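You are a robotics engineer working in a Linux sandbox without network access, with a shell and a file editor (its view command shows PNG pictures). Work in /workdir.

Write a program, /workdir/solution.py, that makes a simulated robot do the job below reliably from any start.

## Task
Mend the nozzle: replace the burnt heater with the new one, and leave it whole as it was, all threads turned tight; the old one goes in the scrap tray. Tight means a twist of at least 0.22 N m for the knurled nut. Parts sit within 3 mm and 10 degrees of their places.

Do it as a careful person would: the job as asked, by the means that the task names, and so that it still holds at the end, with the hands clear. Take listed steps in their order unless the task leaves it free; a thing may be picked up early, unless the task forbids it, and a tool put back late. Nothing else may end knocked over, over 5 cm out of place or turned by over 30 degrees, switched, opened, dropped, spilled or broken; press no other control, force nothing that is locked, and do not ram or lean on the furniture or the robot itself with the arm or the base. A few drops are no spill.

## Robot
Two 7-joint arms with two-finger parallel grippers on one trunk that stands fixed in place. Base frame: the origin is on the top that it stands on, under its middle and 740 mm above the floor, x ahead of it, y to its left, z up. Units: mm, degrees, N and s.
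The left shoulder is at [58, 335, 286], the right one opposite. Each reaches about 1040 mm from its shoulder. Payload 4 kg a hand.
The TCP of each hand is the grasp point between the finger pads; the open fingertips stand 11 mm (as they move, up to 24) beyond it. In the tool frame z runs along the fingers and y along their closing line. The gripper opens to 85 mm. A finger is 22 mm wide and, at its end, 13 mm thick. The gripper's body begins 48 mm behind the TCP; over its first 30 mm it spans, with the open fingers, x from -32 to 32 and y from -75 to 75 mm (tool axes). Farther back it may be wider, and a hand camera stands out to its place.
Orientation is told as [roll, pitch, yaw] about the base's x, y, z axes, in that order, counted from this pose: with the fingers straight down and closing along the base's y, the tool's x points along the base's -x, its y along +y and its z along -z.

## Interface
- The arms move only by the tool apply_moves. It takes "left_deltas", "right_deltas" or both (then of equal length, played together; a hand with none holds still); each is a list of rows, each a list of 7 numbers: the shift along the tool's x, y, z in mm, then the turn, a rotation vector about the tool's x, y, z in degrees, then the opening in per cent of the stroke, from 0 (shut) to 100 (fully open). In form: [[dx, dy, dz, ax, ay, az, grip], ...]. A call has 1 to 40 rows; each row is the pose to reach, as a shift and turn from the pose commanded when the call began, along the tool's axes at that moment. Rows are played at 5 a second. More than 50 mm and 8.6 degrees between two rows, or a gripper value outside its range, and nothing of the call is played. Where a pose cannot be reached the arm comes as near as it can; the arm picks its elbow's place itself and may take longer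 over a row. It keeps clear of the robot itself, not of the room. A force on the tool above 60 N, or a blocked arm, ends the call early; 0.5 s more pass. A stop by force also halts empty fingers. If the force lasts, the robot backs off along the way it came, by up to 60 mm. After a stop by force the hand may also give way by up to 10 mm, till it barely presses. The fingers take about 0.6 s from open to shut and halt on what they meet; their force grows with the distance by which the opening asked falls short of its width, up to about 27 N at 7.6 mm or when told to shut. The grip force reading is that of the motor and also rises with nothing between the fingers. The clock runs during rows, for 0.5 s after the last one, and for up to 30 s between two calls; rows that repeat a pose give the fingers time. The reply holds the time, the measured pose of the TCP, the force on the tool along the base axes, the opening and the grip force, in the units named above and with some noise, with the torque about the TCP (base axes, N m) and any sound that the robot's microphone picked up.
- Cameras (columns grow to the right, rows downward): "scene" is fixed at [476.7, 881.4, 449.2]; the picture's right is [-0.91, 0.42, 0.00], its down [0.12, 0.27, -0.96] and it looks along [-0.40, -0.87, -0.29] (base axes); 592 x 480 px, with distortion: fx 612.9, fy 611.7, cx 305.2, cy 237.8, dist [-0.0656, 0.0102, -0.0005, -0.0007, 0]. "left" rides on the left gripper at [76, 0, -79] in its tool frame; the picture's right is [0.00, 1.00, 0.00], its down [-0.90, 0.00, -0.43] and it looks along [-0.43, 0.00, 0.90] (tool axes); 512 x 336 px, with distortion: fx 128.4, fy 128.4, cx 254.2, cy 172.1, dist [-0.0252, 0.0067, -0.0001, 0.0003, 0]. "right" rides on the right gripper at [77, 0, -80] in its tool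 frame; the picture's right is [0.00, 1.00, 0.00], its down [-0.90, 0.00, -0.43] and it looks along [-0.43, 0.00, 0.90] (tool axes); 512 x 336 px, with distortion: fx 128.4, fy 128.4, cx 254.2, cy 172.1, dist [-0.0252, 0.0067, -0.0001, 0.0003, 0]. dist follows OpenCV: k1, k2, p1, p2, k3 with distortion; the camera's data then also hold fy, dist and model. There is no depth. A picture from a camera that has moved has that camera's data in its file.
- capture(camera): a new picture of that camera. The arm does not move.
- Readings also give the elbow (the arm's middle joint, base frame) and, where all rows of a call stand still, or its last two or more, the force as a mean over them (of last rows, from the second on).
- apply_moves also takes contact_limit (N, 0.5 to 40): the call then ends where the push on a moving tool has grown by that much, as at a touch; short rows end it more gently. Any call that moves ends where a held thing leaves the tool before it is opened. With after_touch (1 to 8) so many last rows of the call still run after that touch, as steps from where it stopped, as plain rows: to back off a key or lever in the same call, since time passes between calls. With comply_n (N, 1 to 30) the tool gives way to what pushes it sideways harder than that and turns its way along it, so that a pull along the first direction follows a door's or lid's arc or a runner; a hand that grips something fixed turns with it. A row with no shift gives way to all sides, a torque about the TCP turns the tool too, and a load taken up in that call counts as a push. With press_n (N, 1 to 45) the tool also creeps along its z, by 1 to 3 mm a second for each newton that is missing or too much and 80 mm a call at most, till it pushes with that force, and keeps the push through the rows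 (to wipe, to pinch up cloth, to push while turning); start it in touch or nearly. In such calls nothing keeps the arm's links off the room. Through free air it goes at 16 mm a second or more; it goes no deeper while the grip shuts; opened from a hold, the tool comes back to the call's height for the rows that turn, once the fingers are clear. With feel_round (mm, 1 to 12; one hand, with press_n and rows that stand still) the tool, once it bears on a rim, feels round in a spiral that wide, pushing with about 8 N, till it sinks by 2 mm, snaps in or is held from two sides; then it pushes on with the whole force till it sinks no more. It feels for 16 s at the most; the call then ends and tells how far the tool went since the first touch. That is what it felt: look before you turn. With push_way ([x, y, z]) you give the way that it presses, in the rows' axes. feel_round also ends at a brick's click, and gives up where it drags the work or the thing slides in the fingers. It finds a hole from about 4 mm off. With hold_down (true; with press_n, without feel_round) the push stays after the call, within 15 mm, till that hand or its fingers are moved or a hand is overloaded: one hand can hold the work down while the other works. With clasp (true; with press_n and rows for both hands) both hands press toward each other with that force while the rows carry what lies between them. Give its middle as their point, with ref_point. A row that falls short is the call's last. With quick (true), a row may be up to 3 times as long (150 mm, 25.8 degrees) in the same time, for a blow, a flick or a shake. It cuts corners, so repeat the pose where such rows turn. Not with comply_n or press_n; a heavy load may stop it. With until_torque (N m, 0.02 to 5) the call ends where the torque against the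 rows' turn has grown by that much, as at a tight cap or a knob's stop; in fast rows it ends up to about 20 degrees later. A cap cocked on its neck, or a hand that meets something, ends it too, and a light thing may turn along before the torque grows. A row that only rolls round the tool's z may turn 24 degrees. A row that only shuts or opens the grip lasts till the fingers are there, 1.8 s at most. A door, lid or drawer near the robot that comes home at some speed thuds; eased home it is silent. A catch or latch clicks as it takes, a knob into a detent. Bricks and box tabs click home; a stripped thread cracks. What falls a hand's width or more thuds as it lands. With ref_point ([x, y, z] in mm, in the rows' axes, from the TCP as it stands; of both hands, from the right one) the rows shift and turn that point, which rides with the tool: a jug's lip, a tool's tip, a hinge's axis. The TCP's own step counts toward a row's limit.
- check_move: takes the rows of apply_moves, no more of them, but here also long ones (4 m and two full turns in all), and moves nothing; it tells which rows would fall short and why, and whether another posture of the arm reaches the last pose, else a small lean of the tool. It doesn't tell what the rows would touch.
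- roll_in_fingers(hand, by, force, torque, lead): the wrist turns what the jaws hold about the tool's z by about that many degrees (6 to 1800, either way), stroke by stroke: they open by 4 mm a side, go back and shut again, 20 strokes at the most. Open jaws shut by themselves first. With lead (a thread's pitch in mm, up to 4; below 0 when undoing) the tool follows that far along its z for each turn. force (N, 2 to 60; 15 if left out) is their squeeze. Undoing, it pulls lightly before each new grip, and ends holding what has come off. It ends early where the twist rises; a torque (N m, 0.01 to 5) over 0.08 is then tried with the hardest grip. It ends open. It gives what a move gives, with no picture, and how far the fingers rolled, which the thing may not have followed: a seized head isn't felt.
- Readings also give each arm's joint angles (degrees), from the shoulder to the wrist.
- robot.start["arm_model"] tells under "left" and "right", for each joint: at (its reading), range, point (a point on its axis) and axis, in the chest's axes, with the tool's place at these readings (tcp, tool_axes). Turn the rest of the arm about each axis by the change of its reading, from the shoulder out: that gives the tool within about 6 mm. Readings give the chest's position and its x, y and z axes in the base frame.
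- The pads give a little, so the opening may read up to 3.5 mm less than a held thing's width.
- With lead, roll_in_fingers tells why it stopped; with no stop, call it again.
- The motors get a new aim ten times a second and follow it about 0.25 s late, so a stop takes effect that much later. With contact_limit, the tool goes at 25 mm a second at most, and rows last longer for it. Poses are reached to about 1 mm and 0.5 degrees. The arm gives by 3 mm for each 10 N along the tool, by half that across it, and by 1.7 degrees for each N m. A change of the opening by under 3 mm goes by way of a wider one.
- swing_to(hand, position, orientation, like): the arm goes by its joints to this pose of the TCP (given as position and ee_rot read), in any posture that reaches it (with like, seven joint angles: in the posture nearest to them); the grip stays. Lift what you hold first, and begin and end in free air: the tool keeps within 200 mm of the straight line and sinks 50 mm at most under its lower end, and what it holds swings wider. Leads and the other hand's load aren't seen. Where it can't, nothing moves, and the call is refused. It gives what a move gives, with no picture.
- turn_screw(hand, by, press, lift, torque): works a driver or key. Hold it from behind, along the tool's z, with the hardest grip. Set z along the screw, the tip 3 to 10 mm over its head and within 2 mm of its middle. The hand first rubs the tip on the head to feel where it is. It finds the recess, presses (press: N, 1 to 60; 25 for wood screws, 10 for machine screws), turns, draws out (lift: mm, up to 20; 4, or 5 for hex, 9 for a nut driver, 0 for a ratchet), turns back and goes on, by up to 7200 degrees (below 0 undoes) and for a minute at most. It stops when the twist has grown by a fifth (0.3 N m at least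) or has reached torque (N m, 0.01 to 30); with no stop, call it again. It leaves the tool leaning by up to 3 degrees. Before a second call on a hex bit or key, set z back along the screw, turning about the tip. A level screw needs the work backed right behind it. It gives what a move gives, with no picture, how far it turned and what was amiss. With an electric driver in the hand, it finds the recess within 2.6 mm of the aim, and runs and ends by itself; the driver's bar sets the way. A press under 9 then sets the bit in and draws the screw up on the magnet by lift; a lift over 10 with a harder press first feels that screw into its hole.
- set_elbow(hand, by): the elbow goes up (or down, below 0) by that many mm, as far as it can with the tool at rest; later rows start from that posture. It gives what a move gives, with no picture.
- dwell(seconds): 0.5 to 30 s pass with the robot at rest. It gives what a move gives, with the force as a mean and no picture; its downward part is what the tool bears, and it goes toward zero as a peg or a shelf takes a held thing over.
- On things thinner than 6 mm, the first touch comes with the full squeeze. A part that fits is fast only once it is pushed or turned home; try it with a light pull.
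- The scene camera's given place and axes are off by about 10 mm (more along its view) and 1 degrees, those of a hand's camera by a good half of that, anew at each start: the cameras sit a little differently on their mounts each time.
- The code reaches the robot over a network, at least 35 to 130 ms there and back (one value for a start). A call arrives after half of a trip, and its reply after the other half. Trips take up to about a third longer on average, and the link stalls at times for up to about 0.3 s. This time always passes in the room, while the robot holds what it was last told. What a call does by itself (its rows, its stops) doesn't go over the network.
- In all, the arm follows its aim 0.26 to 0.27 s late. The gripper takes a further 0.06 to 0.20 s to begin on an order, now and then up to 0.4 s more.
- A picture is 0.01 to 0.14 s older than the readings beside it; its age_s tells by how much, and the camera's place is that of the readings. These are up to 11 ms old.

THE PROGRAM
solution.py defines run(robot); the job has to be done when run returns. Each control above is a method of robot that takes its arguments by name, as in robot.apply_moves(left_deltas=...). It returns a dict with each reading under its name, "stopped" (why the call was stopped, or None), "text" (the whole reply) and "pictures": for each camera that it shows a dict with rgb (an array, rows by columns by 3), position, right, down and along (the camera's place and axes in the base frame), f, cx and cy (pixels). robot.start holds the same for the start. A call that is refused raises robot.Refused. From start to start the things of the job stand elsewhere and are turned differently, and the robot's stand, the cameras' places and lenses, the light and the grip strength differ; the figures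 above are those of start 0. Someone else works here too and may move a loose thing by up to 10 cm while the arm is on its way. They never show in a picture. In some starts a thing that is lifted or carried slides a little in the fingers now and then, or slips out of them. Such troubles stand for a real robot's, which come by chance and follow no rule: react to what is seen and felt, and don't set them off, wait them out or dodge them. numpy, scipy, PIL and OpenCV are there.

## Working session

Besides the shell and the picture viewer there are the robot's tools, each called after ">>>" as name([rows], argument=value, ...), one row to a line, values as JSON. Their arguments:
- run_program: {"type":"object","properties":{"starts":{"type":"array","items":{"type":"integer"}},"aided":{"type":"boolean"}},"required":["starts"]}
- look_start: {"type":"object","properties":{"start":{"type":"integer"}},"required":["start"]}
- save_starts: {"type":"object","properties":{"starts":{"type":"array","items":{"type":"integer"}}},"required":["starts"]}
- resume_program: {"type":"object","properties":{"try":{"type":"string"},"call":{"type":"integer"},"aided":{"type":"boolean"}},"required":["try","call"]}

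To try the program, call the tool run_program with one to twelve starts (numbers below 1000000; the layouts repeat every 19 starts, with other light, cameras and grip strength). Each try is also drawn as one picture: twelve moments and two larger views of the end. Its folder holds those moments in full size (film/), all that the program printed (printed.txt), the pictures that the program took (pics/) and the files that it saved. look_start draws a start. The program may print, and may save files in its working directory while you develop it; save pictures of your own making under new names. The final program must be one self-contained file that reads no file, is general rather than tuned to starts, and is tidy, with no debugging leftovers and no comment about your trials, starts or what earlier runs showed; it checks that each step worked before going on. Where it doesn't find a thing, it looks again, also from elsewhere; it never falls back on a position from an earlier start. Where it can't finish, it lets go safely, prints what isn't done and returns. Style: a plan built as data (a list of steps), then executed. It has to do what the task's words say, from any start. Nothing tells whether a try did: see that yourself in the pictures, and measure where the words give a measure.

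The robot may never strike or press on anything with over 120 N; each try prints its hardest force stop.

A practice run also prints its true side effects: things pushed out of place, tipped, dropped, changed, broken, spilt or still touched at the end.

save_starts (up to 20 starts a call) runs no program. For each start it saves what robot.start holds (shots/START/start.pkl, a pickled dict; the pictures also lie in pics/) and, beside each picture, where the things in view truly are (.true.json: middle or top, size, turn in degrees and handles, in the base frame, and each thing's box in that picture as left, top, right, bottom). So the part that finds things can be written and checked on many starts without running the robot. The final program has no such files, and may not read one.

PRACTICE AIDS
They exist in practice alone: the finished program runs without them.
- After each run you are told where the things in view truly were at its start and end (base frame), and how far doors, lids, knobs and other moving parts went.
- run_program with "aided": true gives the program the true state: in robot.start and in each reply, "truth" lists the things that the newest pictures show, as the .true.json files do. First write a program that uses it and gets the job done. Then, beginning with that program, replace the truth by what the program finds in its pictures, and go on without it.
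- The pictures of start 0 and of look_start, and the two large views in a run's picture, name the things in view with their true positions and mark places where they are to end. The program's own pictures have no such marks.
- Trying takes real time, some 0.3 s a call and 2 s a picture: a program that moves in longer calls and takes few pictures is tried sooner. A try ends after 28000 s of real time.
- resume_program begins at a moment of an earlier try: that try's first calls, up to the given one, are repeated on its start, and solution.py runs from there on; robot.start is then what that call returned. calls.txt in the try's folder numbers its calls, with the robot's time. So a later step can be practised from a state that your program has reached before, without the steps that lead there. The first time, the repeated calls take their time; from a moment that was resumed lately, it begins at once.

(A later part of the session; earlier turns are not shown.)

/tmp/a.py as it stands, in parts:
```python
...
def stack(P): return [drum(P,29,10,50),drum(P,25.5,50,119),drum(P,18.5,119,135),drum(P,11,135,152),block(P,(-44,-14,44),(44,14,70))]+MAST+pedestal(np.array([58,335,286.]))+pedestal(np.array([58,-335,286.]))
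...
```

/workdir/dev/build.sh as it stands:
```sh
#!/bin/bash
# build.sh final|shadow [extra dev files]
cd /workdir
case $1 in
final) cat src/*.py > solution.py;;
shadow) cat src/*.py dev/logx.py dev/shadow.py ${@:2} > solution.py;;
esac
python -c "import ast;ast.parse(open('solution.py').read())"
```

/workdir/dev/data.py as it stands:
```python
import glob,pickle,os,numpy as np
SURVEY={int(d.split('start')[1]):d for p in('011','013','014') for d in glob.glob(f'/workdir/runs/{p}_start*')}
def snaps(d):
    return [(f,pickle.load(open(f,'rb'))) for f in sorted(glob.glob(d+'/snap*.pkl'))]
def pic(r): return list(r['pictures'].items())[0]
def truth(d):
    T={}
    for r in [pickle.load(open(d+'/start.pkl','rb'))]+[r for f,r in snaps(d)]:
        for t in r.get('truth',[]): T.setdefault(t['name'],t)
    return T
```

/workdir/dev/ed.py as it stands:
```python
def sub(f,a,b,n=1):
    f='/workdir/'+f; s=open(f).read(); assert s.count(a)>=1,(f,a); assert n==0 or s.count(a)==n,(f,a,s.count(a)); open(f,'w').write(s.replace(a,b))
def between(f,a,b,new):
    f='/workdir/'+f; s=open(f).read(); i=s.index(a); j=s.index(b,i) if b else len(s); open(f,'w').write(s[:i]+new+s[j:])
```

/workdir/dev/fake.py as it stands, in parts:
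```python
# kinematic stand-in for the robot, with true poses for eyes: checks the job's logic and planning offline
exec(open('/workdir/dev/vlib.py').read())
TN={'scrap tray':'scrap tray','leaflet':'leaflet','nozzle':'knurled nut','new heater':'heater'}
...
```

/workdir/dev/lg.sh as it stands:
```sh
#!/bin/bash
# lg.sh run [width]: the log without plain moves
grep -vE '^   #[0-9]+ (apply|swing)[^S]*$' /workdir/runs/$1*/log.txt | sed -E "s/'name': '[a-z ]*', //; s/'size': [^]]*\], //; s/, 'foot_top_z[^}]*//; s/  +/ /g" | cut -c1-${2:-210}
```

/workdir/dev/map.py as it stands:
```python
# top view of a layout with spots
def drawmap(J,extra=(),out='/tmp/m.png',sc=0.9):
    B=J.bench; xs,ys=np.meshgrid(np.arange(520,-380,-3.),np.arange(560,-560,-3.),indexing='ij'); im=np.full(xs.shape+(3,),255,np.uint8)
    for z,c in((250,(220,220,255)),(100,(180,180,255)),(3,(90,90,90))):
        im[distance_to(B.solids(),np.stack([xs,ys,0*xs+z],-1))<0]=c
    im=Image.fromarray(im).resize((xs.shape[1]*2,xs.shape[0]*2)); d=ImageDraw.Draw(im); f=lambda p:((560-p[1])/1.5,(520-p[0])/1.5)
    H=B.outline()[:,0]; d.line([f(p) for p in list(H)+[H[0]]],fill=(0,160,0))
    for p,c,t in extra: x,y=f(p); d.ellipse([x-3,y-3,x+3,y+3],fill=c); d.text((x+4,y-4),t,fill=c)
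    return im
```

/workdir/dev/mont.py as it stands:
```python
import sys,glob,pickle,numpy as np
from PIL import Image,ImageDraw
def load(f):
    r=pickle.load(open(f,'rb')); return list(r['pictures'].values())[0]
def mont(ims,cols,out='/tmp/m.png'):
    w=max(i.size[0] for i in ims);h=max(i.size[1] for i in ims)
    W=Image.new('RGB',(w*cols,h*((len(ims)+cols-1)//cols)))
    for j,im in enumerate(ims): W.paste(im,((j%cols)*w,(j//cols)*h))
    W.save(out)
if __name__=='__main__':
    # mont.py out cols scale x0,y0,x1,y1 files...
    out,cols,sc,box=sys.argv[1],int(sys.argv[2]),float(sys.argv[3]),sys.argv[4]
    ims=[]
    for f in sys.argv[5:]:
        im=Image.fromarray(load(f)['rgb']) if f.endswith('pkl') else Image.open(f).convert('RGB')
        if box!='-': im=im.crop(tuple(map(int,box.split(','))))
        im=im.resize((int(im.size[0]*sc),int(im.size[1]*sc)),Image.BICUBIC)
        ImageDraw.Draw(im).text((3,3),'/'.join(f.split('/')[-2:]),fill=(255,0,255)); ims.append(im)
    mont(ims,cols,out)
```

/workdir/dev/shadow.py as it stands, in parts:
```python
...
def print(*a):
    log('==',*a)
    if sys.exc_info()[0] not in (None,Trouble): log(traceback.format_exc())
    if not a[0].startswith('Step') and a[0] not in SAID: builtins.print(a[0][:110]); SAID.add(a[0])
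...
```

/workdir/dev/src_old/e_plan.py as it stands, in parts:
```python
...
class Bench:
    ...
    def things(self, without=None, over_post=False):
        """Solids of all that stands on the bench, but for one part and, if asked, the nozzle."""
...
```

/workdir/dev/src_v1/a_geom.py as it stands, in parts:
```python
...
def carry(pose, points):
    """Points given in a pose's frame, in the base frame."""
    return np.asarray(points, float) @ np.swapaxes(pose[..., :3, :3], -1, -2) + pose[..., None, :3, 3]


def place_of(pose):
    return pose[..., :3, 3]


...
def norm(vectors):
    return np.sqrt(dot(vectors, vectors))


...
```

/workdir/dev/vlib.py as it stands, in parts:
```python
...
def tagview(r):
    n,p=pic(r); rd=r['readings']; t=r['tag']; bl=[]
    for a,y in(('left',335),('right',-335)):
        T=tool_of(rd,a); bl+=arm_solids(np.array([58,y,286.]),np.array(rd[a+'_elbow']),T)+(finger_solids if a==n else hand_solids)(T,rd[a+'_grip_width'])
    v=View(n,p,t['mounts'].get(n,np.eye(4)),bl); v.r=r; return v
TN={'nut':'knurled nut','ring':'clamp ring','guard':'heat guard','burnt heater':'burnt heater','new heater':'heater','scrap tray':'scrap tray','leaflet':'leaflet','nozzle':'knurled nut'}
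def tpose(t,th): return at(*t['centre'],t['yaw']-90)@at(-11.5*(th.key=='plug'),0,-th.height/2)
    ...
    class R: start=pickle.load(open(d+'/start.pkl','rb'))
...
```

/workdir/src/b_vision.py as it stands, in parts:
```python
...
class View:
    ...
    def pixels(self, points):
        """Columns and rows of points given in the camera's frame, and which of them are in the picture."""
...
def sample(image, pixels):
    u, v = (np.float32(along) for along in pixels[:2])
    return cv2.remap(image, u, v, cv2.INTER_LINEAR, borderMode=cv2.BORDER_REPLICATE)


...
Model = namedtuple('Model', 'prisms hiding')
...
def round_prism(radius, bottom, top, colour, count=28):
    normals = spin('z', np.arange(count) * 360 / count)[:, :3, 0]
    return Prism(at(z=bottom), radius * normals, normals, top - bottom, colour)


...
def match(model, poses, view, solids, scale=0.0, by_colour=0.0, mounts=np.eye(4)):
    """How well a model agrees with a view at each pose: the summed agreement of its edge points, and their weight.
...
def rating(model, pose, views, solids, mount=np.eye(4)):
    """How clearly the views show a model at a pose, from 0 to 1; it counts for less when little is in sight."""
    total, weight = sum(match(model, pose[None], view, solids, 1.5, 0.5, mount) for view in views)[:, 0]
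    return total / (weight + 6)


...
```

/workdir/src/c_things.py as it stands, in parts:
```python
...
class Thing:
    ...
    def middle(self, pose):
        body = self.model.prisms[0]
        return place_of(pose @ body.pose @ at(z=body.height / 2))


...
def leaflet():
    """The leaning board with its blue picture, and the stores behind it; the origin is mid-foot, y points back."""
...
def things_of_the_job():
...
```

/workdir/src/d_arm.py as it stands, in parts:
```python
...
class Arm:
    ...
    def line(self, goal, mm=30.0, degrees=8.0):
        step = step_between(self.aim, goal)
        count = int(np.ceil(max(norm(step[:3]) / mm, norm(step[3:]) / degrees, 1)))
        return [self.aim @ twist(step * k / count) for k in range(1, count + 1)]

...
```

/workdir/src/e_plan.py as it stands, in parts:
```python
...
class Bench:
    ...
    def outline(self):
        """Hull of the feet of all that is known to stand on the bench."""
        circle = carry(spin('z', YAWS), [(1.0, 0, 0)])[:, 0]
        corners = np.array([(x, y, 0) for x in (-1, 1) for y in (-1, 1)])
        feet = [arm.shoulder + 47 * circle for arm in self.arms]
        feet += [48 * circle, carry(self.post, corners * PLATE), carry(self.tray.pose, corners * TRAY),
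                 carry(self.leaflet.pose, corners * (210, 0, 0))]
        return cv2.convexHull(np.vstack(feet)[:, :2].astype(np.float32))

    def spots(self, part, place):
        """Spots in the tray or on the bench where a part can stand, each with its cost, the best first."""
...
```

View /tmp/m.png

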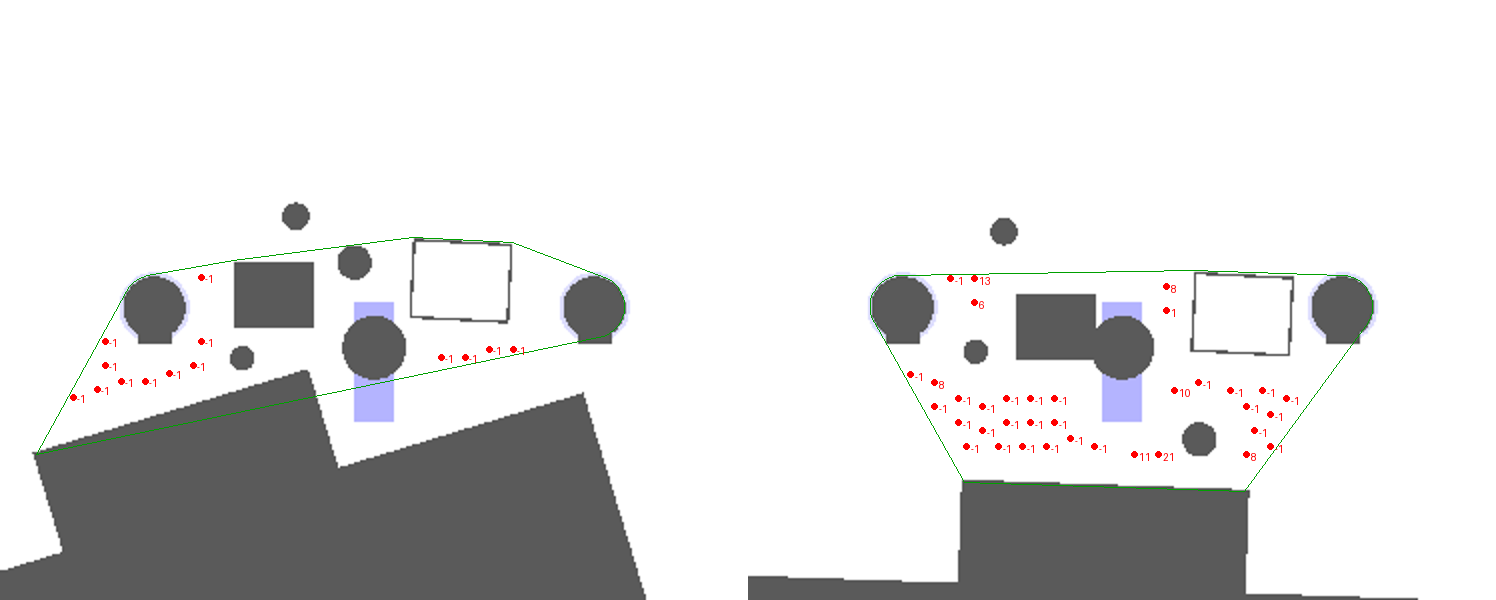

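```bash
cd /workdir && python - <<'E'
exec(open('/workdir/dev/ed.py').read())
sub('src/e_plan.py',"""                 carry(self.leaflet.pose, corners * (210, 0, 0))]
""","""                 carry(self.leaflet.pose, corners * (210, 0, 0))]
        feet += [thing.middle(thing.pose) + 10 * circle for thing in self.things.values()
                 if isinstance(thing, Part) and thing.place == 'bench' and not thing.lost]
""")
E
export OMP_NUM_THREADS=1; python dev/fake.py 2>&1 | cut -c1-150; python dev/fake.py 16
```

```text
0 right [130. 390.] [ 80. 100.] rows 2121.0 2s
1 left [330. 590.] [ 170. -150.] rows 2156.0 3s
   new heater bench right -11 [  64. -503.  127.   70.  -30.] [ -15. -173.   57.  -40.  -30.]
2 left [150. 240.] [ 170. -250.] rows 2518.5 8s
3 left [150. 240.] [ 170. -250.] rows 2261.5 5s
4 left [330. 590.] [ 170. -150.] rows 2096.0 3s
5 left [330. 590.] [ 170. -150.] rows 2114.0 3s
6 right [130. 390.] [130. 150.] rows 2164.0 3s
7 right [130. 390.] [130. 100.] rows 2121.0 3s
   new heater post right 3 [114.  18. 129. -10.  -0.] [170. 250. 109.  34.  -0.]
8 right [120. 210.] [170. 250.] rows 2206.5 4s
9 right [120. 210.] [170. 250.] rows 2257.5 4s
10 right [130. 390.] [ 80. 100.] rows 2090.0 2s
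   new heater post left 6 [  97. -226.  129. -150.   -0.] [ 120. -100.  109.   74.   -0.]
11 left [330. 590.] [ 120. -100.] rows 2145.0 2s
12 right [140. 400.] [ 80. 150.] rows 2050.0 2s
13 right [120. 260.] [130. 200.] rows 2166.5 3s
   new heater bench left -9 [ 142. -530.  125.   70.   45.] [ 247. -102.   55.  150.   45.]
14 left [150. 240.] [ 170. -250.] rows 2519.5 9s
15 left [330. 590.] [ 120. -100.] rows 2088.0 2s
16 right [130. 390.] [ 30. 100.] rows 2182.0 6s
17 left [330. 590.] [ 120. -100.] rows 2063.0 2s
18 left [340. 600.] [ 230. -250.] rows 2111.0 3s
  look right [115. 100. 319. 180. -15.]
  look right [  30.  100.  200. -130.   -0.]
  look right [ 30. 100. 200.  10.  -0.]
  look right [ 67.  79. 189. 150. -30.]
  look right [ 19. 119. 197. -60. -15.]
   nut bench right 125 [ 30. 100. 189. -10.  -0.] [ -6. 220.  25.  40.  -0.]
   ring bench right 17 [  30.  100.  186. -170.   -0.] [ 138.   76.   22. -170.   -0.]
   guard bench right 18 [ 30. 100. 223. -60.  -0.] [-150.  -80.   59.   20.   -0.]
   burnt heater tray right 9 [  35.  105.  221. -130.  -30.] [  54. -174.   61. -120.  -30.]
   new heater post right 23 [174. 177. 129. 150.  -0.] [  30.  100.  109. -113.   -0.]
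   guard post right 19 [-150.  -80.  129.   10.   -0.] [ 30. 100. 109. -70.  -0.]
   ring post right 24 [ 138.   76.   92. -170.   -0.] [  30.  100.  132. -140.   -0.]
   nut post right 21 [ -6. 220.  95.  40.  -0.] [ 30. 100. 144.  10.  -0.]
16 right [130. 390.] [ 30. 100.] rows 2182.0 6s
```

```bash
cd /workdir && bash dev/build.sh shadow
```

```text
(no output)
```

>>> run_program(starts=[0,2], aided=true)

```text
start 0: the program ran to its end; ended at 518 s after 221 calls; force stops 0; side effects: none; picture: runs/023_start0/film.png
truly, at the start (base frame, mm): heater middle [176.0, 265.0, 25.0], turned -102.0 degrees; heat guard middle [80.0, 100.0, 80.0], turned 90.0 degrees; clamp ring middle [80.0, 100.0, 115.0], turned 90.0 degrees; knurled nut middle [80.0, 100.0, 126.0], turned 90.0 degrees; burnt heater middle [92.0, 100.0, 75.0], turned 90.0 degrees; scrap tray top [100.0, -180.0, 4.0], turned 87.0 degrees
truly, at the end (base frame, mm): heater middle [92.0, 100.0, 75.0], turned 88.0 degrees; heat guard middle [81.0, 102.0, 80.0], turned 91.0 degrees; clamp ring middle [80.0, 101.0, 114.0], turned 90.0 degrees; knurled nut middle [80.0, 100.0, 126.0], turned 73.0 degrees; burnt heater middle [111.0, -180.0, 29.0], turned 90.0 degrees; scrap tray top [100.0, -180.0, 4.0], turned 87.0 degrees
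Trouble: the fingers missed the new heater.
The nozzle is mended.

start 2: the program ran to its end; ended at 604 s after 247 calls; force stops 0; side effects: none; picture: runs/023_start2/film.png
truly, at the start (base frame, mm): heater middle [55.0, -498.0, 25.0], turned -82.0 degrees; heat guard middle [170.0, -250.0, 80.0], turned -90.0 degrees; clamp ring middle [170.0, -250.0, 115.0], turned -90.0 degrees; knurled nut middle [170.0, -250.0, 126.0], turned -90.0 degrees; burnt heater middle [158.0, -250.0, 75.0], turned -90.0 degrees; scrap tray top [150.0, 30.0, 4.0], turned -93.0 degrees; leaflet middle [387.0, -261.0, 133.0], turned -89.0 degrees; resin remover can middle [595.0, 130.0, 91.0], turned -78.0 degrees; scrap tray middle [150.0, 30.0, 15.0], turned -93.0 degrees
truly, at the end (base frame, mm): heater middle [159.0, -250.0, 75.0], turned -89.0 degrees; heat guard middle [171.0, -250.0, 80.0], turned -90.0 degrees; clamp ring middle [170.0, -249.0, 114.0], turned -90.0 degrees; knurled nut middle [170.0, -250.0, 126.0], turned -138.0 degrees; burnt heater middle [140.0, 29.0, 29.0], turned -90.0 degrees; scrap tray top [150.0, 30.0, 4.0], turned -93.0 degrees
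The nozzle is mended.
```

```bash
cd /workdir; dev/lg.sh 023_start0 150 | grep -v "snap\|Step\|^stroke\|with_plug none" | sed -E 's/ q\[[^]]*\]//; s/ [0-9.]+s$//'; grep -A100 "Step 16" runs/023_start0/log.txt | grep "stroke\|STOP" | tail -12 | sed -E 's/ q\[[^]]*\]//' | cut -c1-200
```

```text
locate nozzle at [85.5 90.7 0. ] err [ 5.5 -9.3 0. ] yaw 0.5 tilt 0.0/0 post glimpse=None [0.36, 0.12, 0.14]
locate leaflet lost bench glimpse=None [0.28, 0.14, 0.15]
locate leaflet at [-88.8 148.4 0. ] err [-1.6 -1.3 0. ] yaw -0.6 tilt 0.0/0 bench glimpse=None [0.3, 0.14, 0.14]
choose_worker right [130. 390.]
 #29 set_e r t77/96 p[85.9 89.9 199.9] r[-0.4 -0.3 40.0] F[-0.6 0.4 -0.3] T0.00 w65.3 
calibrate right mount [ 2.9 -2.4 -5. -0.2 -0.4 -0.2] [0.64]
measure_nozzle nozzle at [80.3 99.9 -0. ] err [ 0.3 -0.1 -0. ] yaw -0.1 tilt 0.0/0
choose_worker right [130. 390.]
locate scrap tray at [ 100.8 -181.6 0. ] err [ 0.8 -1.6 0. ] yaw -179.6 tilt 0.0/0 bench glimpse=None [0.55, 0.15, 0.23]
with_plug new heater at [187.8 262.3 0. ] err [ 0.6 -0.3 0. ] yaw 1.5 tilt 0.0/0
locate new heater at [187.8 262.3 0. ] err [ 0.6 -0.3 0. ] yaw 1.5 tilt 0.0/0 bench glimpse=[187.8 262.3 25. ] [0.52, 0.27, 0.15]
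move_from_hand right bench score 129 put [-14.8 183.7 24.7 -20. -0. ]
check_hold nut at [-17.3 184.7 64.3] err [-2.3 0.7 1.8] yaw -3.8 tilt 0.6/0 change [-2.1 0.4 -5.7 0.1 0.6 -0. ] [0.35, 0.28]
 #62 apply r t187/261 p[-12.0 182.0 32.6] r[-0.3 -0.8 -20.1] F[-0.9 -0.1 1.0] T-0.01 w36.1 STOP 18: touch 
lower nut above 2.2
confirm True nut at [-13.3 182.4 0. ] err [-0.3 0.4 -0.5] yaw -4.0 tilt 0.0/0 moved [ 2.3 -1.6 0. ] [0.54]
next_move right bench score 16 put [ 140.4 195.8 22.4 -110. -0. ]
check_hold ring at [141.7 194.6 70.8] err [-0.3 -0.4 0.3] yaw -1.1 tilt 0.1/0 change [-0. -0. 0. -0. -0. 0.] [0.58, 0.54]
 #75 apply r t209/291 p[141.4 194.9 23.1] r[0.1 -0.1 -110.0] F[-0.2 -0.4 -0.2] T-0.01 w51.1 STOP 20: touch 
lower ring above -0.1
confirm True ring at [142. 195.5 -0. ] err [ 0. 0.5 -0.5] yaw -0.1 tilt 0.0/0 moved [ 1.6 -0.2 0. ] [0.58]
next_move right bench score 21 put [128.1 -20.2 59. 160. -0. ]
check_hold guard at [130.3 -21.4 65.7] err [-0.7 -0.4 -4.3] yaw -0.4 tilt 1.0/0 change [-0.3 0.3 -3.8 -0.4 -0.5 -0. ] [0.42, 0.34]
lower guard above -3.4
confirm True guard at [128. -19.7 -0. ] err [ 1. 0.3 -0. ] yaw -0.1 tilt 0.0/0 moved [-0.1 0.5 0. ] [0.41]
next_move right tray score 12 put [ 105.4 -176.1 61.5 -130. -30. ]
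check_hold burnt heater at [ 100.7 -181.5 74.4] err [-0.8 -0.5 -0.6] yaw 0.2 tilt 0.2/0 change [-0. -0. -0. -0. 0. -0.] [0.56, 0.51]
confirm True scrap tray at [ 100.1 -180.6 -0. ] err [ 0.1 -0.6 -0. ] yaw -179.7 tilt 0.0/0 moved [-0.7 1. -0. ] [0.49]
 #101 apply r t263/364 p[104.1 -174.6 63.6] r[0.0 -30.3 -129.7] F[-0.5 -0.1 0.3] T-0.01 w40.6 STOP 20: touch 
lower burnt heater above 0.3
confirm True burnt heater at [ 100.6 -179. 4. ] err [1.1 1. 0. ] yaw -0.1 tilt 0.0/0 moved [-0.2 2.5 0. ] [0.48]
next_move right post score 23 put [ 80.3 99.9 109. -139.6 -0. ]
with_plug new heater at [188.6 262.8 0. ] err [1.4 0.2 0. ] yaw 1.4 tilt 0.0/0
confirm True new heater at [188.6 262.8 0. ] err [1.4 0.2 0. ] yaw 1.4 tilt 0.0/0 moved [0.8 0.5 0. ] [0.61]
== Trouble: the fingers missed the new heater.
with_plug new heater at [188.1 262.5 0. ] err [ 0.9 -0.1 0. ] yaw 1.4 tilt 0.0/0
locate new heater lost bench glimpse=[188.1 262.5 25. ] [0.61, 0.61, 0.39]
with_plug new heater at [188.7 263.1 0. ] err [1.5 0.4 0. ] yaw 2.3 tilt 0.0/0
locate new heater lost bench glimpse=[188.7 263.1 25. ] [0.61, 0.61, 0.61]
with_plug new heater at [188.7 262.8 0. ] err [1.4 0.2 0. ] yaw 1.9 tilt 0.0/0
locate new heater at [188.7 262.8 0. ] err [1.4 0.2 0. ] yaw 1.9 tilt 0.0/0 bench glimpse=[188.7 262.8 25. ] [0.64, 0.64, 0.63]
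next_move right post score 4 put [ 80.3 99.9 109. 120. -0. ]
with_plug new heater at [188.2 264.2 0. ] err [0.9 1.6 0. ] yaw -3.0 tilt 0.0/0
confirm True new heater at [188.2 264.2 0. ] err [0.9 1.6 0. ] yaw -3.0 tilt 0.0/0 moved [-0.5 1.4 0. ] [0.5]
with_plug new heater at [ 81. 100. 162.7] err [ 0.4 -0.2 0.7] yaw 2.1 tilt 0.2/0
check_hold new heater at [ 81. 100. 162.7] err [ 0.4 -0.2 0.7] yaw 2.1 tilt 0.2/0 change [ 0. 0. 0. -0. 0. 6.1] [0.56, 0.55]
 #128 apply r t326/453 p[82.2 99.5 164.9] r[0.1 -0.1 114.2] F[-0.8 -0.6 -1.0] T-0.04 w40.6 STOP 14: touch 
lower new heater above 55.6
with_plug new heater at [ 83. 101.2 108.7] err [ 0.5 -0.2 -0.3] yaw 1.9 tilt 0.1/1
check_hold new heater at [ 83. 101.2 108.7] err [ 0.5 -0.2 -0.3] yaw 1.9 tilt 0.1/1 change [-0. 0. -0. -0. -0. -0.3] [0.59, 0.6]
 #132 apply r t331/463 p[81.1 98.3 118.1] r[0.3 0.2 114.4] F[-0.7 -3.5 0.0] T-0.02 w40.6 STOP 13: touch 
lower new heater above 8.8
with_plug new heater at [80.6 99.6 60. ] err [ 0.1 -0.8 -0. ] yaw -1.9 tilt 0.1/1
check_hold new heater at [80.6 99.6 60. ] err [ 0.1 -0.8 -0. ] yaw -1.9 tilt 0.1/1 change [ 0. 0. 0. -0. 0. -4.] [0.43, 0.43]
 #136 apply r t334/469 p[81.1 98.5 118.0] r[0.0 0.1 118.4] F[-1.6 -2.3 -0.6] T-0.06 w40.6 STOP 4: touch 
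lower new heater above 8.7
 #139 apply r t337/473 p[81.5 98.4 119.2] r[0.0 0.0 122.0] F[-1.6 -3.9 0.0] T0.01 w40.6 STOP 3: touch 
lower new heater above 9.9
 #142 apply r t340/478 p[81.2 98.3 111.5] r[-0.1 0.0 114.9] F[-1.5 -3.5 -2.2] T0.01 w40.6 STOP 7: touch 
lower new heater above 2.2
with_plug new heater at [80.3 99.9 50. ] err [-0.2 -0.5 -0. ] yaw 3.8 tilt 0.0/0
next_move right post score 22 put [ 80.3 99.9 109. 140. -0. ]
confirm True guard at [127.8 -19.6 -0. ] err [ 0.8 0.4 -0. ] yaw -0.1 tilt 0.0/0 moved [-0.3 0.1 0. ] [0.4]
check_hold guard at [ 81.3 100.3 165.1] err [0.3 0.3 0.1] yaw -0.9 tilt 0.3/0 change [ 0. -0. 0. -0. -0. -0.] [0.47, 0.4]
 #156 apply r t362/511 p[82.3 101.6 158.7] r[-0.3 0.0 140.2] F[0.7 -0.1 -0.8] T0.00 w50.8 STOP 15: touch 
lower guard above 50.0
check_hold guard at [ 82. 102. 102.6] err [-0. 0. -0.4] yaw -0.9 tilt 0.4/0 change [ 0. 0. 0. -0. -0. 0.] [0.51, 0.44]
 #160 apply r t368/523 p[81.9 100.9 108.8] r[-0.4 0.0 140.1] F[-0.5 -1.3 0.4] T-0.01 w50.8 STOP 17: touch 
lower guard above 0.1
next_move right post score 25 put [ 80.3 99.9 132.4 -110. -0. ]
confirm True ring at [142. 195.5 -0. ] err [ 0. 0.5 -0.5] yaw -0.1 tilt 0.0/0 moved [ 0. -0. 0.] [0.58]
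check_hold ring at [ 81.2 101.7 162.5] err [ 0.2 0.7 -0. ] yaw 0.1 tilt 0.1/0 change [ 0. -0. -0. -0. 0. -0.] [0.53, 0.54]
 #174 apply r t391/558 p[81.1 102.8 132.8] r[0.0 0.0 -109.8] F[-1.3 -1.5 1.4] T0.01 w51.0 STOP 17: touch 
lower ring above 0.1
next_move right post score 25 put [ 80.3 99.9 143.7 -50. -0. ]
confirm True nut at [-12.9 182.3 0. ] err [ 0.1 0.3 -0.5] yaw -4.0 tilt 0.0/0 moved [ 0.3 -0.1 0. ] [0.56]
check_hold nut at [ 82.5 101.9 163.9] err [-0.5 -0.1 -0.6] yaw -4.9 tilt 0.3/0 change [ 0. -0. 0. -0. -0. 0.] [0.5, 0.49]
 #188 apply r t411/588 p[79.7 98.0 159.9] r[0.0 0.3 -50.0] F[-0.9 0.3 0.3] T0.01 w35.7 STOP 8: touch 
lower nut above 9.4
check_hold nut at [ 79.8 98.9 137.9] err [-0.2 -0.1 -0.6] yaw -5.0 tilt 0.3/1 change [-0. -0. 0. -0. 0. -0.] [0.49, 0.48]
 #192 apply r t415/596 p[80.3 99.8 150.2] r[0.0 0.3 -50.0] F[1.7 2.4 0.2] T0.00 w35.7 STOP 9: touch 
lower nut above -0.3
 #215 apply r t500/727 p[79.1 100.4 143.6] r[0.3 0.5 -31.8] F[0.0 -0.6 1.2] T-0.12 w36.1 STOP 10: the torque grew by the amou
 #217 apply r t504/737 p[80.2 100.1 144.1] r[-0.2 0.0 -11.7] F[-0.4 -1.2 0.2] T0.11 w36.9 STOP 3: the torque grew by the amo
== The nozzle is mended.
stroke undone 1310 False 9.4s
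stroke undone 1129 False 11.3s
stroke undone 949 False 12.2s
stroke undone 769 False 10.7s
stroke undone 588 False 10.7s
stroke undone 408 False 12.8s
stroke undone 228 False 15.7s
stroke undone 50 False 22.1s
   #215 apply r t500/727 p[79.1 100.4 143.6] r[0.3 0.5 -31.8] F[0.0 -0.6 1.2] T-0.12 w36.1 STOP 10: the torque grew by the amount asked 
stroke undone 28 True 19.5s
   #217 apply r t504/737 p[80.2 100.1 144.1] r[-0.2 0.0 -11.7] F[-0.4 -1.2 0.2] T0.11 w36.9 STOP 3: the torque grew by the amount asked 
stroke undone 27 True 9.3s
```

View /workdir/runs/023_start0/film.png

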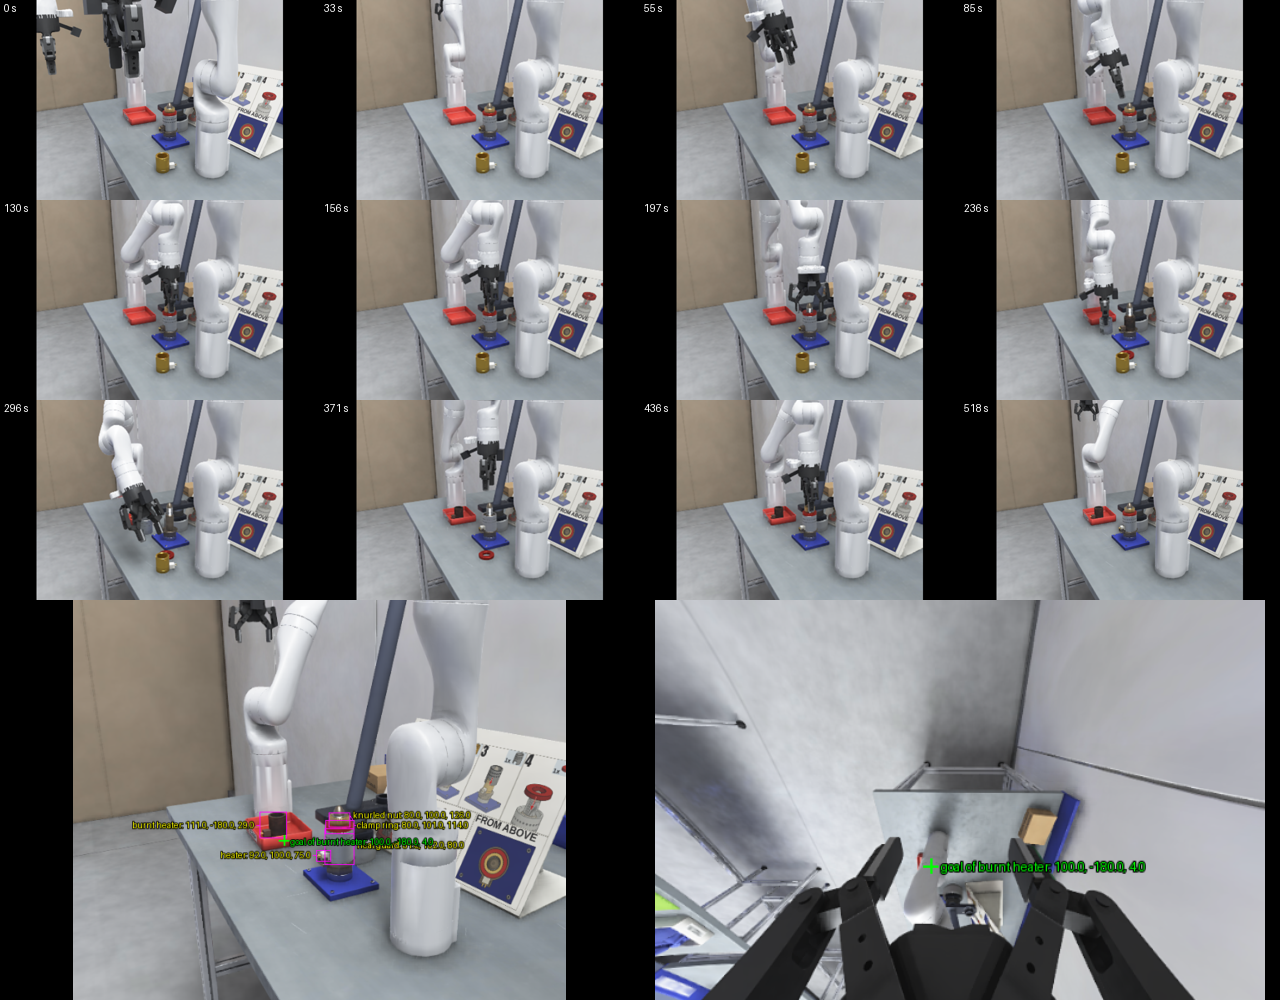

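```bash
cd /workdir; f() { sed -E 's/ q\[[^]]*\]//; s/ t[0-9]+\/[0-9]+//' | cut -c1-140; }; grep -B9 -A1 "Step 9" runs/023_start0/log.txt | f; grep -B5 "missed" runs/023_start0/log.txt | cut -c1-170;  echo; grep -B7 "Step 9" runs/023_start2/log.txt | f; dev/lg.sh 023_start2 150 | grep -v "snap\|Step\|^stroke\|with_plug none\|STOP.*touch" | f | sed -E 's/ [0-9.]+s$//'
```

```text
stroke undone 1081 False 13.2s
   #52 apply r p[80.9 99.7 149.8] r[0.0 0.3 169.8] F[-0.06 -0.01 0.26] T-0.01 w35.7  
   #53 apply r p[79.0 100.0 150.6] r[0.2 0.0 -9.7] F[-3.2 0.4 1.3] T-0.03 w35.7  
stroke undone 1261 False 12.7s
   #54 apply r p[80.5 99.8 148.8] r[-0.1 0.2 169.9] F[0.24 1.35 0.13] T0.00 w35.7  
   #55 apply r p[79.8 99.9 150.6] r[-0.4 -0.1 -9.9] F[-2.1 2.0 -0.9] T0.01 w35.7  
stroke undone 1441 False 12.5s
   #56 apply r p[81.1 99.4 157.6] r[-0.4 -0.2 -10.2] F[0.7 0.3 -0.3] T-0.01 w36.1  
   #57 apply r p[81.0 100.3 189.6] r[-0.3 -0.2 -10.1] F[-0.8 0.4 -1.6] T0.02 w36.1  
== Step 9: set the nut aside.
move_from_hand right bench score 129 put [-14.8 183.7  24.7 -20.   -0. ] 0.3s
confirm True new heater at [188.6 262.8   0. ] err [1.4 0.2 0. ] yaw 1.4 tilt 0.0/0 moved [0.8 0.5 0. ] [0.61] 0.3s
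   #107 apply r t272/377 p[188.2 262.2 129.0] r[0.0 0.2 30.1] F[0.4 0.1 0.4] T0.00 w63.1 q[59 57 -46 63 38 74 110]  
   #108 apply r t276/380 p[189.5 265.7 58.0] r[0.3 -0.1 30.1] F[-0.3 -0.3 0.2] T0.01 w63.1 q[59 62 -43 67 41 66 108]  
   #109 apply r t278/382 p[188.5 263.4 126.4] r[0.3 -0.1 30.1] F[0.4 -0.2 0.0] T-0.02 w63.1 q[59 57 -45 64 38 73 110]  
   #110 snap022_right
== Trouble: the fingers missed the new heater.

stroke undone 1360 False 7.5s
   #72 apply l p[169.7 -250.6 149.1] r[-0.1 -0.3 -124.8] F[-0.1 0.1 0.8] T0.06 w35.7 STOP 3: touch 
   #73 apply l p[170.0 -250.1 149.3] r[-0.1 0.0 155.0] F[-0.11 0.02 0.16] T0.02 w36.7  
   #74 apply l p[170.1 -250.2 149.8] r[0.3 0.0 -124.9] F[0.5 -0.8 2.6] T0.02 w36.7  
stroke undone 1441 False 7.8s
   #75 apply l p[170.7 -249.7 156.5] r[0.2 0.1 -125.1] F[-0.6 0.8 0.6] T0.01 w36.7  
   #76 apply l p[170.4 -249.9 189.3] r[0.2 0.0 -125.0] F[0.4 -0.5 -1.5] T0.01 w36.7  
== Step 9: set the nut aside.
locate nozzle at [ 181.1 -248.9 0. ] err [11.1 1.1 0. ] yaw -179.9 tilt 0.0/0 post glimpse=None [0.44, 0.21, 0.14]
locate leaflet at [ 296.8 -261.6 0. ] err [6.3 1.1 0. ] yaw 0.1 tilt 0.0/0 bench glimpse=None [0.33, 0.16, 0.15]
choose_worker left [ 70. 240.]
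 #30 set_e l p[180.2 -249.8 200.0] r[0.0 0.1 -20.1] F[0.3 1.2 -1.4] T0.01 w65.0 
calibrate left mount [-6.3 -2.7 8.4 -0.7 0.5 0.3] [0.66]
measure_nozzle nozzle at [ 170.4 -249.5 -0. ] err [ 0.4 0.5 -0. ] yaw 0.1 tilt 0.0/0
choose_worker left [150. 240.]
locate scrap tray at [150.4 30.2 -0. ] err [ 0.4 0.2 -0. ] yaw -0.6 tilt 0.0/0 bench glimpse=None [0.54, 0.08, 0.23]
with_plug new heater at [ 68.6 -495.4 0. ] err [2.2 1. 0. ] yaw 0.3 tilt 0.0/0
locate new heater at [ 68.6 -495.4 0. ] err [2.2 1. 0. ] yaw 0.3 tilt 0.0/0 bench glimpse=[ 68.6 -495.4 25. ] [0.53, 0.06, 0.21]
move_from_hand left bench score 130 put [ 170.3 -129.5 24.7 -125. -0. ]
check_hold nut at [ 170.7 -129.2 70.1] err [-0.3 -0.2 -0.4] yaw 178.0 tilt 0.1/0 change [ 0. 0. 0. 0. -0. 0.] [0.51, 0.5]
lower nut above -0.2
confirm True nut at [ 170.7 -127.7 -0. ] err [ 0.7 1.3 -0.5] yaw 178.0 tilt 0.0/0 moved [0.4 1.9 0. ] [0.52]
next_move left bench score 24 put [ 86.3 -141.7 22.4 170. -0. ]
check_hold ring at [ 86.4 -140.1 70.6] err [ 0.4 -0.1 0.1] yaw 0.3 tilt 0.1/0 change [ 0. 0. 0. 0. -0. -0.] [0.68, 0.68]
lower ring above 0.1
confirm True ring at [ 86.7 -141.5 -0. ] err [ 0.7 0.5 -0.5] yaw 0.1 tilt 0.0/0 moved [0.5 0.1 0. ] [0.67]
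next_move left bench score 19 put [230.2 -93.4 59. 170. -0. ]
check_hold guard at [230.2 -93.1 68.4] err [-0.8 -0.1 -2.6] yaw 0.3 tilt 1.1/0 change [ 0.8 -0.1 -2.1 -0.2 -1. -0. ] [0.41, 0.32]
lower guard above -1.9
confirm True guard at [231.4 -93.2 -0. ] err [ 1.4 -0.2 -0. ] yaw 0.1 tilt 0.0/0 moved [1.2 0.2 0. ] [0.43]
next_move left tray score 25 put [ 150.4 30.2 63. -180. -0. ]
check_hold burnt heater at [151.1 30. 74.5] err [ 0.6 -0.2 0.5] yaw -0.6 tilt 0.3/0 change [-0. 0. -0. 0. 0. -0.] [0.47, 0.48]
confirm True scrap tray at [150.5 31.2 -0. ] err [ 0.5 1.2 -0. ] yaw -0.1 tilt 0.0/0 moved [0.1 1. 0. ] [0.53]
lower burnt heater above 0.2
confirm True burnt heater at [152.3 29.8 4. ] err [ 0.8 0.8 -0. ] yaw 0.1 tilt 0.0/0 moved [ 1.9 -0.4 0. ] [0.55]
next_move right bench score -11 put [ -15.2 -173.2 57.5 -40. -30. ]
calibrate right mount [ 0. 8.9 5.5 -0.4 0.1 0.2] [0.58]
confirm True new heater at [ 68.6 -495.4 0. ] err [2.2 1. 0. ] yaw 0.3 tilt 0.0/0 moved [0. 0. 0.] []
with_plug new heater at [ -11.5 -175.2 73.8] err [0.1 0. 3.8] yaw 3.6 tilt 0.1/0
check_hold new heater at [ -11.5 -175.2 73.8] err [0.1 0. 3.8] yaw 3.6 tilt 0.1/0 change [ 0.8 1.4 3.3 0.2 -0.1 2.3] [0.59, 0.49]
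lower new heater above 3.4
with_plug new heater at [ -11.2 -180.4 -0. ] err [-0.2 -3.3 -0. ] yaw 2.7 tilt 0.0/0
confirm True new heater at [ -11.2 -180.4 -0. ] err [-0.2 -3.3 -0. ] yaw 2.7 tilt 0.0/0 moved [-1.5 -2.6 0. ] [0.64]
next_move left post score 12 put [ 170.4 -249.5 109. -117.6 -0. ]
with_plug new heater at [ -10. -178.1 -0. ] err [ 0.9 -1. -0. ] yaw -1.1 tilt 0.0/0
confirm True new heater at [ -10. -178.1 -0. ] err [ 0.9 -1. -0. ] yaw -1.1 tilt 0.0/0 moved [1.2 2.3 0. ] [0.61]
check_hold new heater at [ 170.4 -248.3 165.2] err [0.9 0.7 0.2] yaw -0.1 tilt 0.2/0 change [ 0. -0. -0. 0. -0. 0.] [0.64, 0.64]
lower new heater above 0.0
with_plug new heater at [ 170.4 -249.5 50. ] err [-0.1 0.3 -0. ] yaw 0.8 tilt 0.0/0
next_move left post score 22 put [ 170.4 -249.5 109. -120. -0. ]
confirm True guard at [230.8 -92.7 -0. ] err [ 0.8 0.3 -0. ] yaw 0.1 tilt 0.0/0 moved [-0.6 0.5 0. ] [0.52]
check_hold guard at [ 170.8 -248.6 163.4] err [0.8 0.4 0.4] yaw 0.2 tilt 0.2/0 change [-0. -0. 0. -0. 0. 0.] [0.52, 0.52]
lower guard above -0.1
next_move left post score 24 put [ 170.4 -249.5 132.4 180. -0. ]
confirm True ring at [ 86.6 -141.9 -0. ] err [ 0.6 0.1 -0.5] yaw 0.1 tilt 0.0/0 moved [-0.2 -0.4 0. ] [0.68]
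check_hold ring at [ 170.7 -248.4 164.3] err [ 0.7 -0.4 -0.2] yaw 0.1 tilt 0.3/0 change [-0. 0. 0. 0. 0. 0.] [0.61, 0.61]
lower ring above -0.0
next_move left post score 24 put [ 170.4 -249.5 143.7 -170. -0. ]
confirm True nut at [ 171. -127.7 -0. ] err [ 1. 1.3 -0.5] yaw 178.0 tilt 0.0/0 moved [ 0.3 -0. 0. ] [0.56]
check_hold nut at [ 169.3 -248.4 164.5] err [ 1.3 -0.4 1. ] yaw 177.0 tilt 0.4/0 change [ 0. -0. 0. 0. 0. -0.] [0.44, 0.43]
lower nut above -0.1
 #241 apply l p[172.1 -249.9 144.7] r[0.3 0.4 179.0] F[0.5 -1.0 -0.2] T-0.26 w35.7 STOP 23: the torque grew by the 
 #243 apply l p[170.5 -249.5 144.1] r[0.0 0.0 -125.7] F[0.1 -0.1 0.1] T0.08 w35.8 STOP 3: the torque grew by the 
== The nozzle is mended.
```

```bash
cd /workdir && cat > dev/prof.py <<'E'
exec(open('/workdir/dev/vlib.py').read())
import matplotlib; matplotlib.use('Agg'); import matplotlib.pyplot as plt
T=things_of_the_job(); fig,ax=plt.subplots(2,5,figsize=(17,6))
for d in sys.argv[1:]:
  for f,r in snaps(d):
    if not r['tag']['mounts'] or pic(r)[0]=='scene': continue
    v=None
    for c,n in enumerate(('nut','ring','guard','burnt heater','new heater')):
        t=[t for t in r['truth'] if t['name']==TN[n]]
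        if not t or t[0]['tilt']>3: continue
        p=T[n]; P=tpose(t[0],p); v=v or tagview(r); e=place_of(np.linalg.inv(P)@v.frame)
        if norm(e-(0,0,p.height))>230 or (n!='nut' and P[2,3]>40 and P[2,3]<125 and r['tag']['things'][n][0]!='hand'): continue
        a0=np.arctan2(e[1],e[0]); R=np.arange(8,34,.25); prof=[]
        for a in (0,np.pi):
            ang=a0+a+np.linspace(-.3,.3,9); pts=np.stack([R[:,None]*np.cos(ang),R[:,None]*np.sin(ang),0*R[:,None]*ang+p.height],-1)
            prof.append(sample(v.rgb,v.pixels(carry(np.linalg.inv(v.frame)@P,pts))).mean((1,2)))
        held=r['tag']['things'][n][0]=='hand'
        for k in(0,1): ax[k,c].plot(R,prof[k],'r' if held else 'b',lw=.7); ax[k,c].set_title(n+(' near',' far')[k])
for c,n in enumerate(('nut','ring','guard','burnt heater','new heater')):
    for k in(0,1):
        for pr in T[n].model.prisms: ax[k,c].axvline(norm(pr.rim[0]),c='g')
plt.tight_layout(); plt.savefig('/tmp/m.png',dpi=90)
E
python -c "import matplotlib" 2>&1; python dev/prof.py runs/019_start1 runs/023_start0 runs/023_start2
```

```text
Traceback (most recent call last):
  File "<string>", line 1, in <module>
    import matplotlib
ModuleNotFoundError: No module named 'matplotlib'Traceback (most recent call last):
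  File "/workdir/dev/prof.py", line 2, in <module>
    import matplotlib; matplotlib.use('Agg'); import matplotlib.pyplot as plt
    ^^^^^^^^^^^^^^^^^
ModuleNotFoundError: No module named 'matplotlib'
```

```bash
cd /workdir && python - <<'E'
s=open('dev/prof.py').read()
s=s.replace("import matplotlib; matplotlib.use('Agg'); import matplotlib.pyplot as plt\n","")
s=s.replace("fig,ax=plt.subplots(2,5,figsize=(17,6))","IM=Image.new('RGB',(1500,520),'white'); D=ImageDraw.Draw(IM); X=lambda c,r:c*300+(r-8)*11")
s=s.replace("ax[k,c].plot(R,prof[k],'r' if held else 'b',lw=.7); ax[k,c].set_title(n+(' near',' far')[k])","D.line([(X(c,a),260*k+250-min(b,2)*120) for a,b in zip(R,prof[k])],fill='red' if held else 'blue'); D.text((c*300,260*k),n+(' near',' far')[k],fill='black')")
s=s.replace("ax[k,c].axvline(norm(pr.rim[0]),c='g')","x=X(c,norm(pr.rim[0])); D.line([(x,0),(x,520)],fill='green')\n        for q in range(10,34,2): D.text((X(c,q)-4,260*k+248),str(q),fill='black')")
s=s.replace("plt.tight_layout(); plt.savefig('/tmp/m.png',dpi=90)","IM.save('/tmp/m.png')")
open('dev/prof.py','w').write(s)
E
python dev/prof.py runs/019_start1 runs/023_start0 runs/023_start2
```

```text
(no output)
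```

View /tmp/m.png

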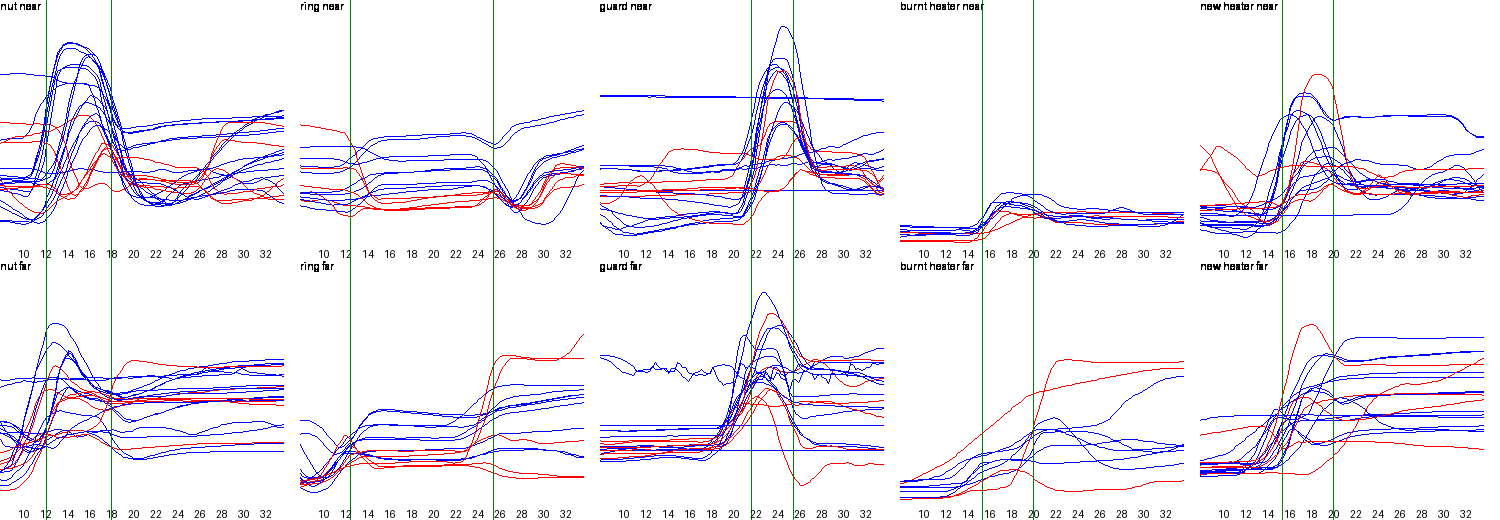

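```bash
cd /workdir && cat > dev/dims.py <<'E'
exec(open('/workdir/dev/vlib.py').read())
T=things_of_the_job(); DS={n:[] for n in('nut','ring','guard','burnt heater','new heater')}
for d in sys.argv[1:]:
  for f,r in snaps(d):
    if len(r['tag']['mounts'])!=1 or pic(r)[0] not in r['tag']['mounts']: continue
    v=None
    for n in DS:
        t=[t for t in r['truth'] if t['name']==TN[n]]
        if not t or t[0]['tilt']>3: continue
        p=T[n]; P=tpose(t[0],p); v=v or tagview(r); e=place_of(np.linalg.inv(P)@v.frame); held=r['tag']['things'][n][0]=='hand'
        if P[2,3]<2: P[2,3]=0
        if norm(e-(0,0,p.height))>240 or (P[2,3]>40 and not held): continue
        if rating(p.model,P,[v],[])>.25: DS[n].append((v,P,held))
for n,L in DS.items():
    p=T[n]; bore=norm(p.model.prisms[1].rim[0]); col=[q.colour for q in p.model.prisms]
    def sc(x):
        M=Model([round_prism(p.radius+x[0],0,p.height+x[2],col[0]),round_prism(bore+x[1],p.height+x[3],p.height+x[3],col[1],20)],[])
        return np.mean([np.divide(*match(M,P[None],v,[])[:,0]) for v,P,h in L])
    x=np.array([-.4,0,0,0.]); s0=sc(x)
    for it in range(2):
        for k in (2,3,0,1):
            c=[x+np.eye(4)[k]*d for d in np.arange(-2,1.1,.5)*(1 if k>1 else .5)/(1+it)]; x=max(c,key=sc)
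    print(n,len(L),'radius',p.radius+x[0],'bore',bore+x[1],'drops',x[2:],round(s0,3),round(sc(x),3))
E
OMP_NUM_THREADS=1 python dev/dims.py runs/019_start1 runs/023_start0 runs/023_start2
```

```text
nut 18 radius 18.475 bore 12.7 drops [-1.5  -1.75] 0.533 0.565
ring 11 radius 25.85 bore 12.6 drops [-1.  -1.5] 0.573 0.591
guard 13 radius 25.725 bore 21.8 drops [-0.5 -0.5] 0.566 0.574
burnt heater 7 radius 20.35 bore 15.375 drops [-1. -1.] 0.497 0.514
new heater 13 radius 20.225 bore 15.625 drops [-1.  -0.5] 0.562 0.567
```

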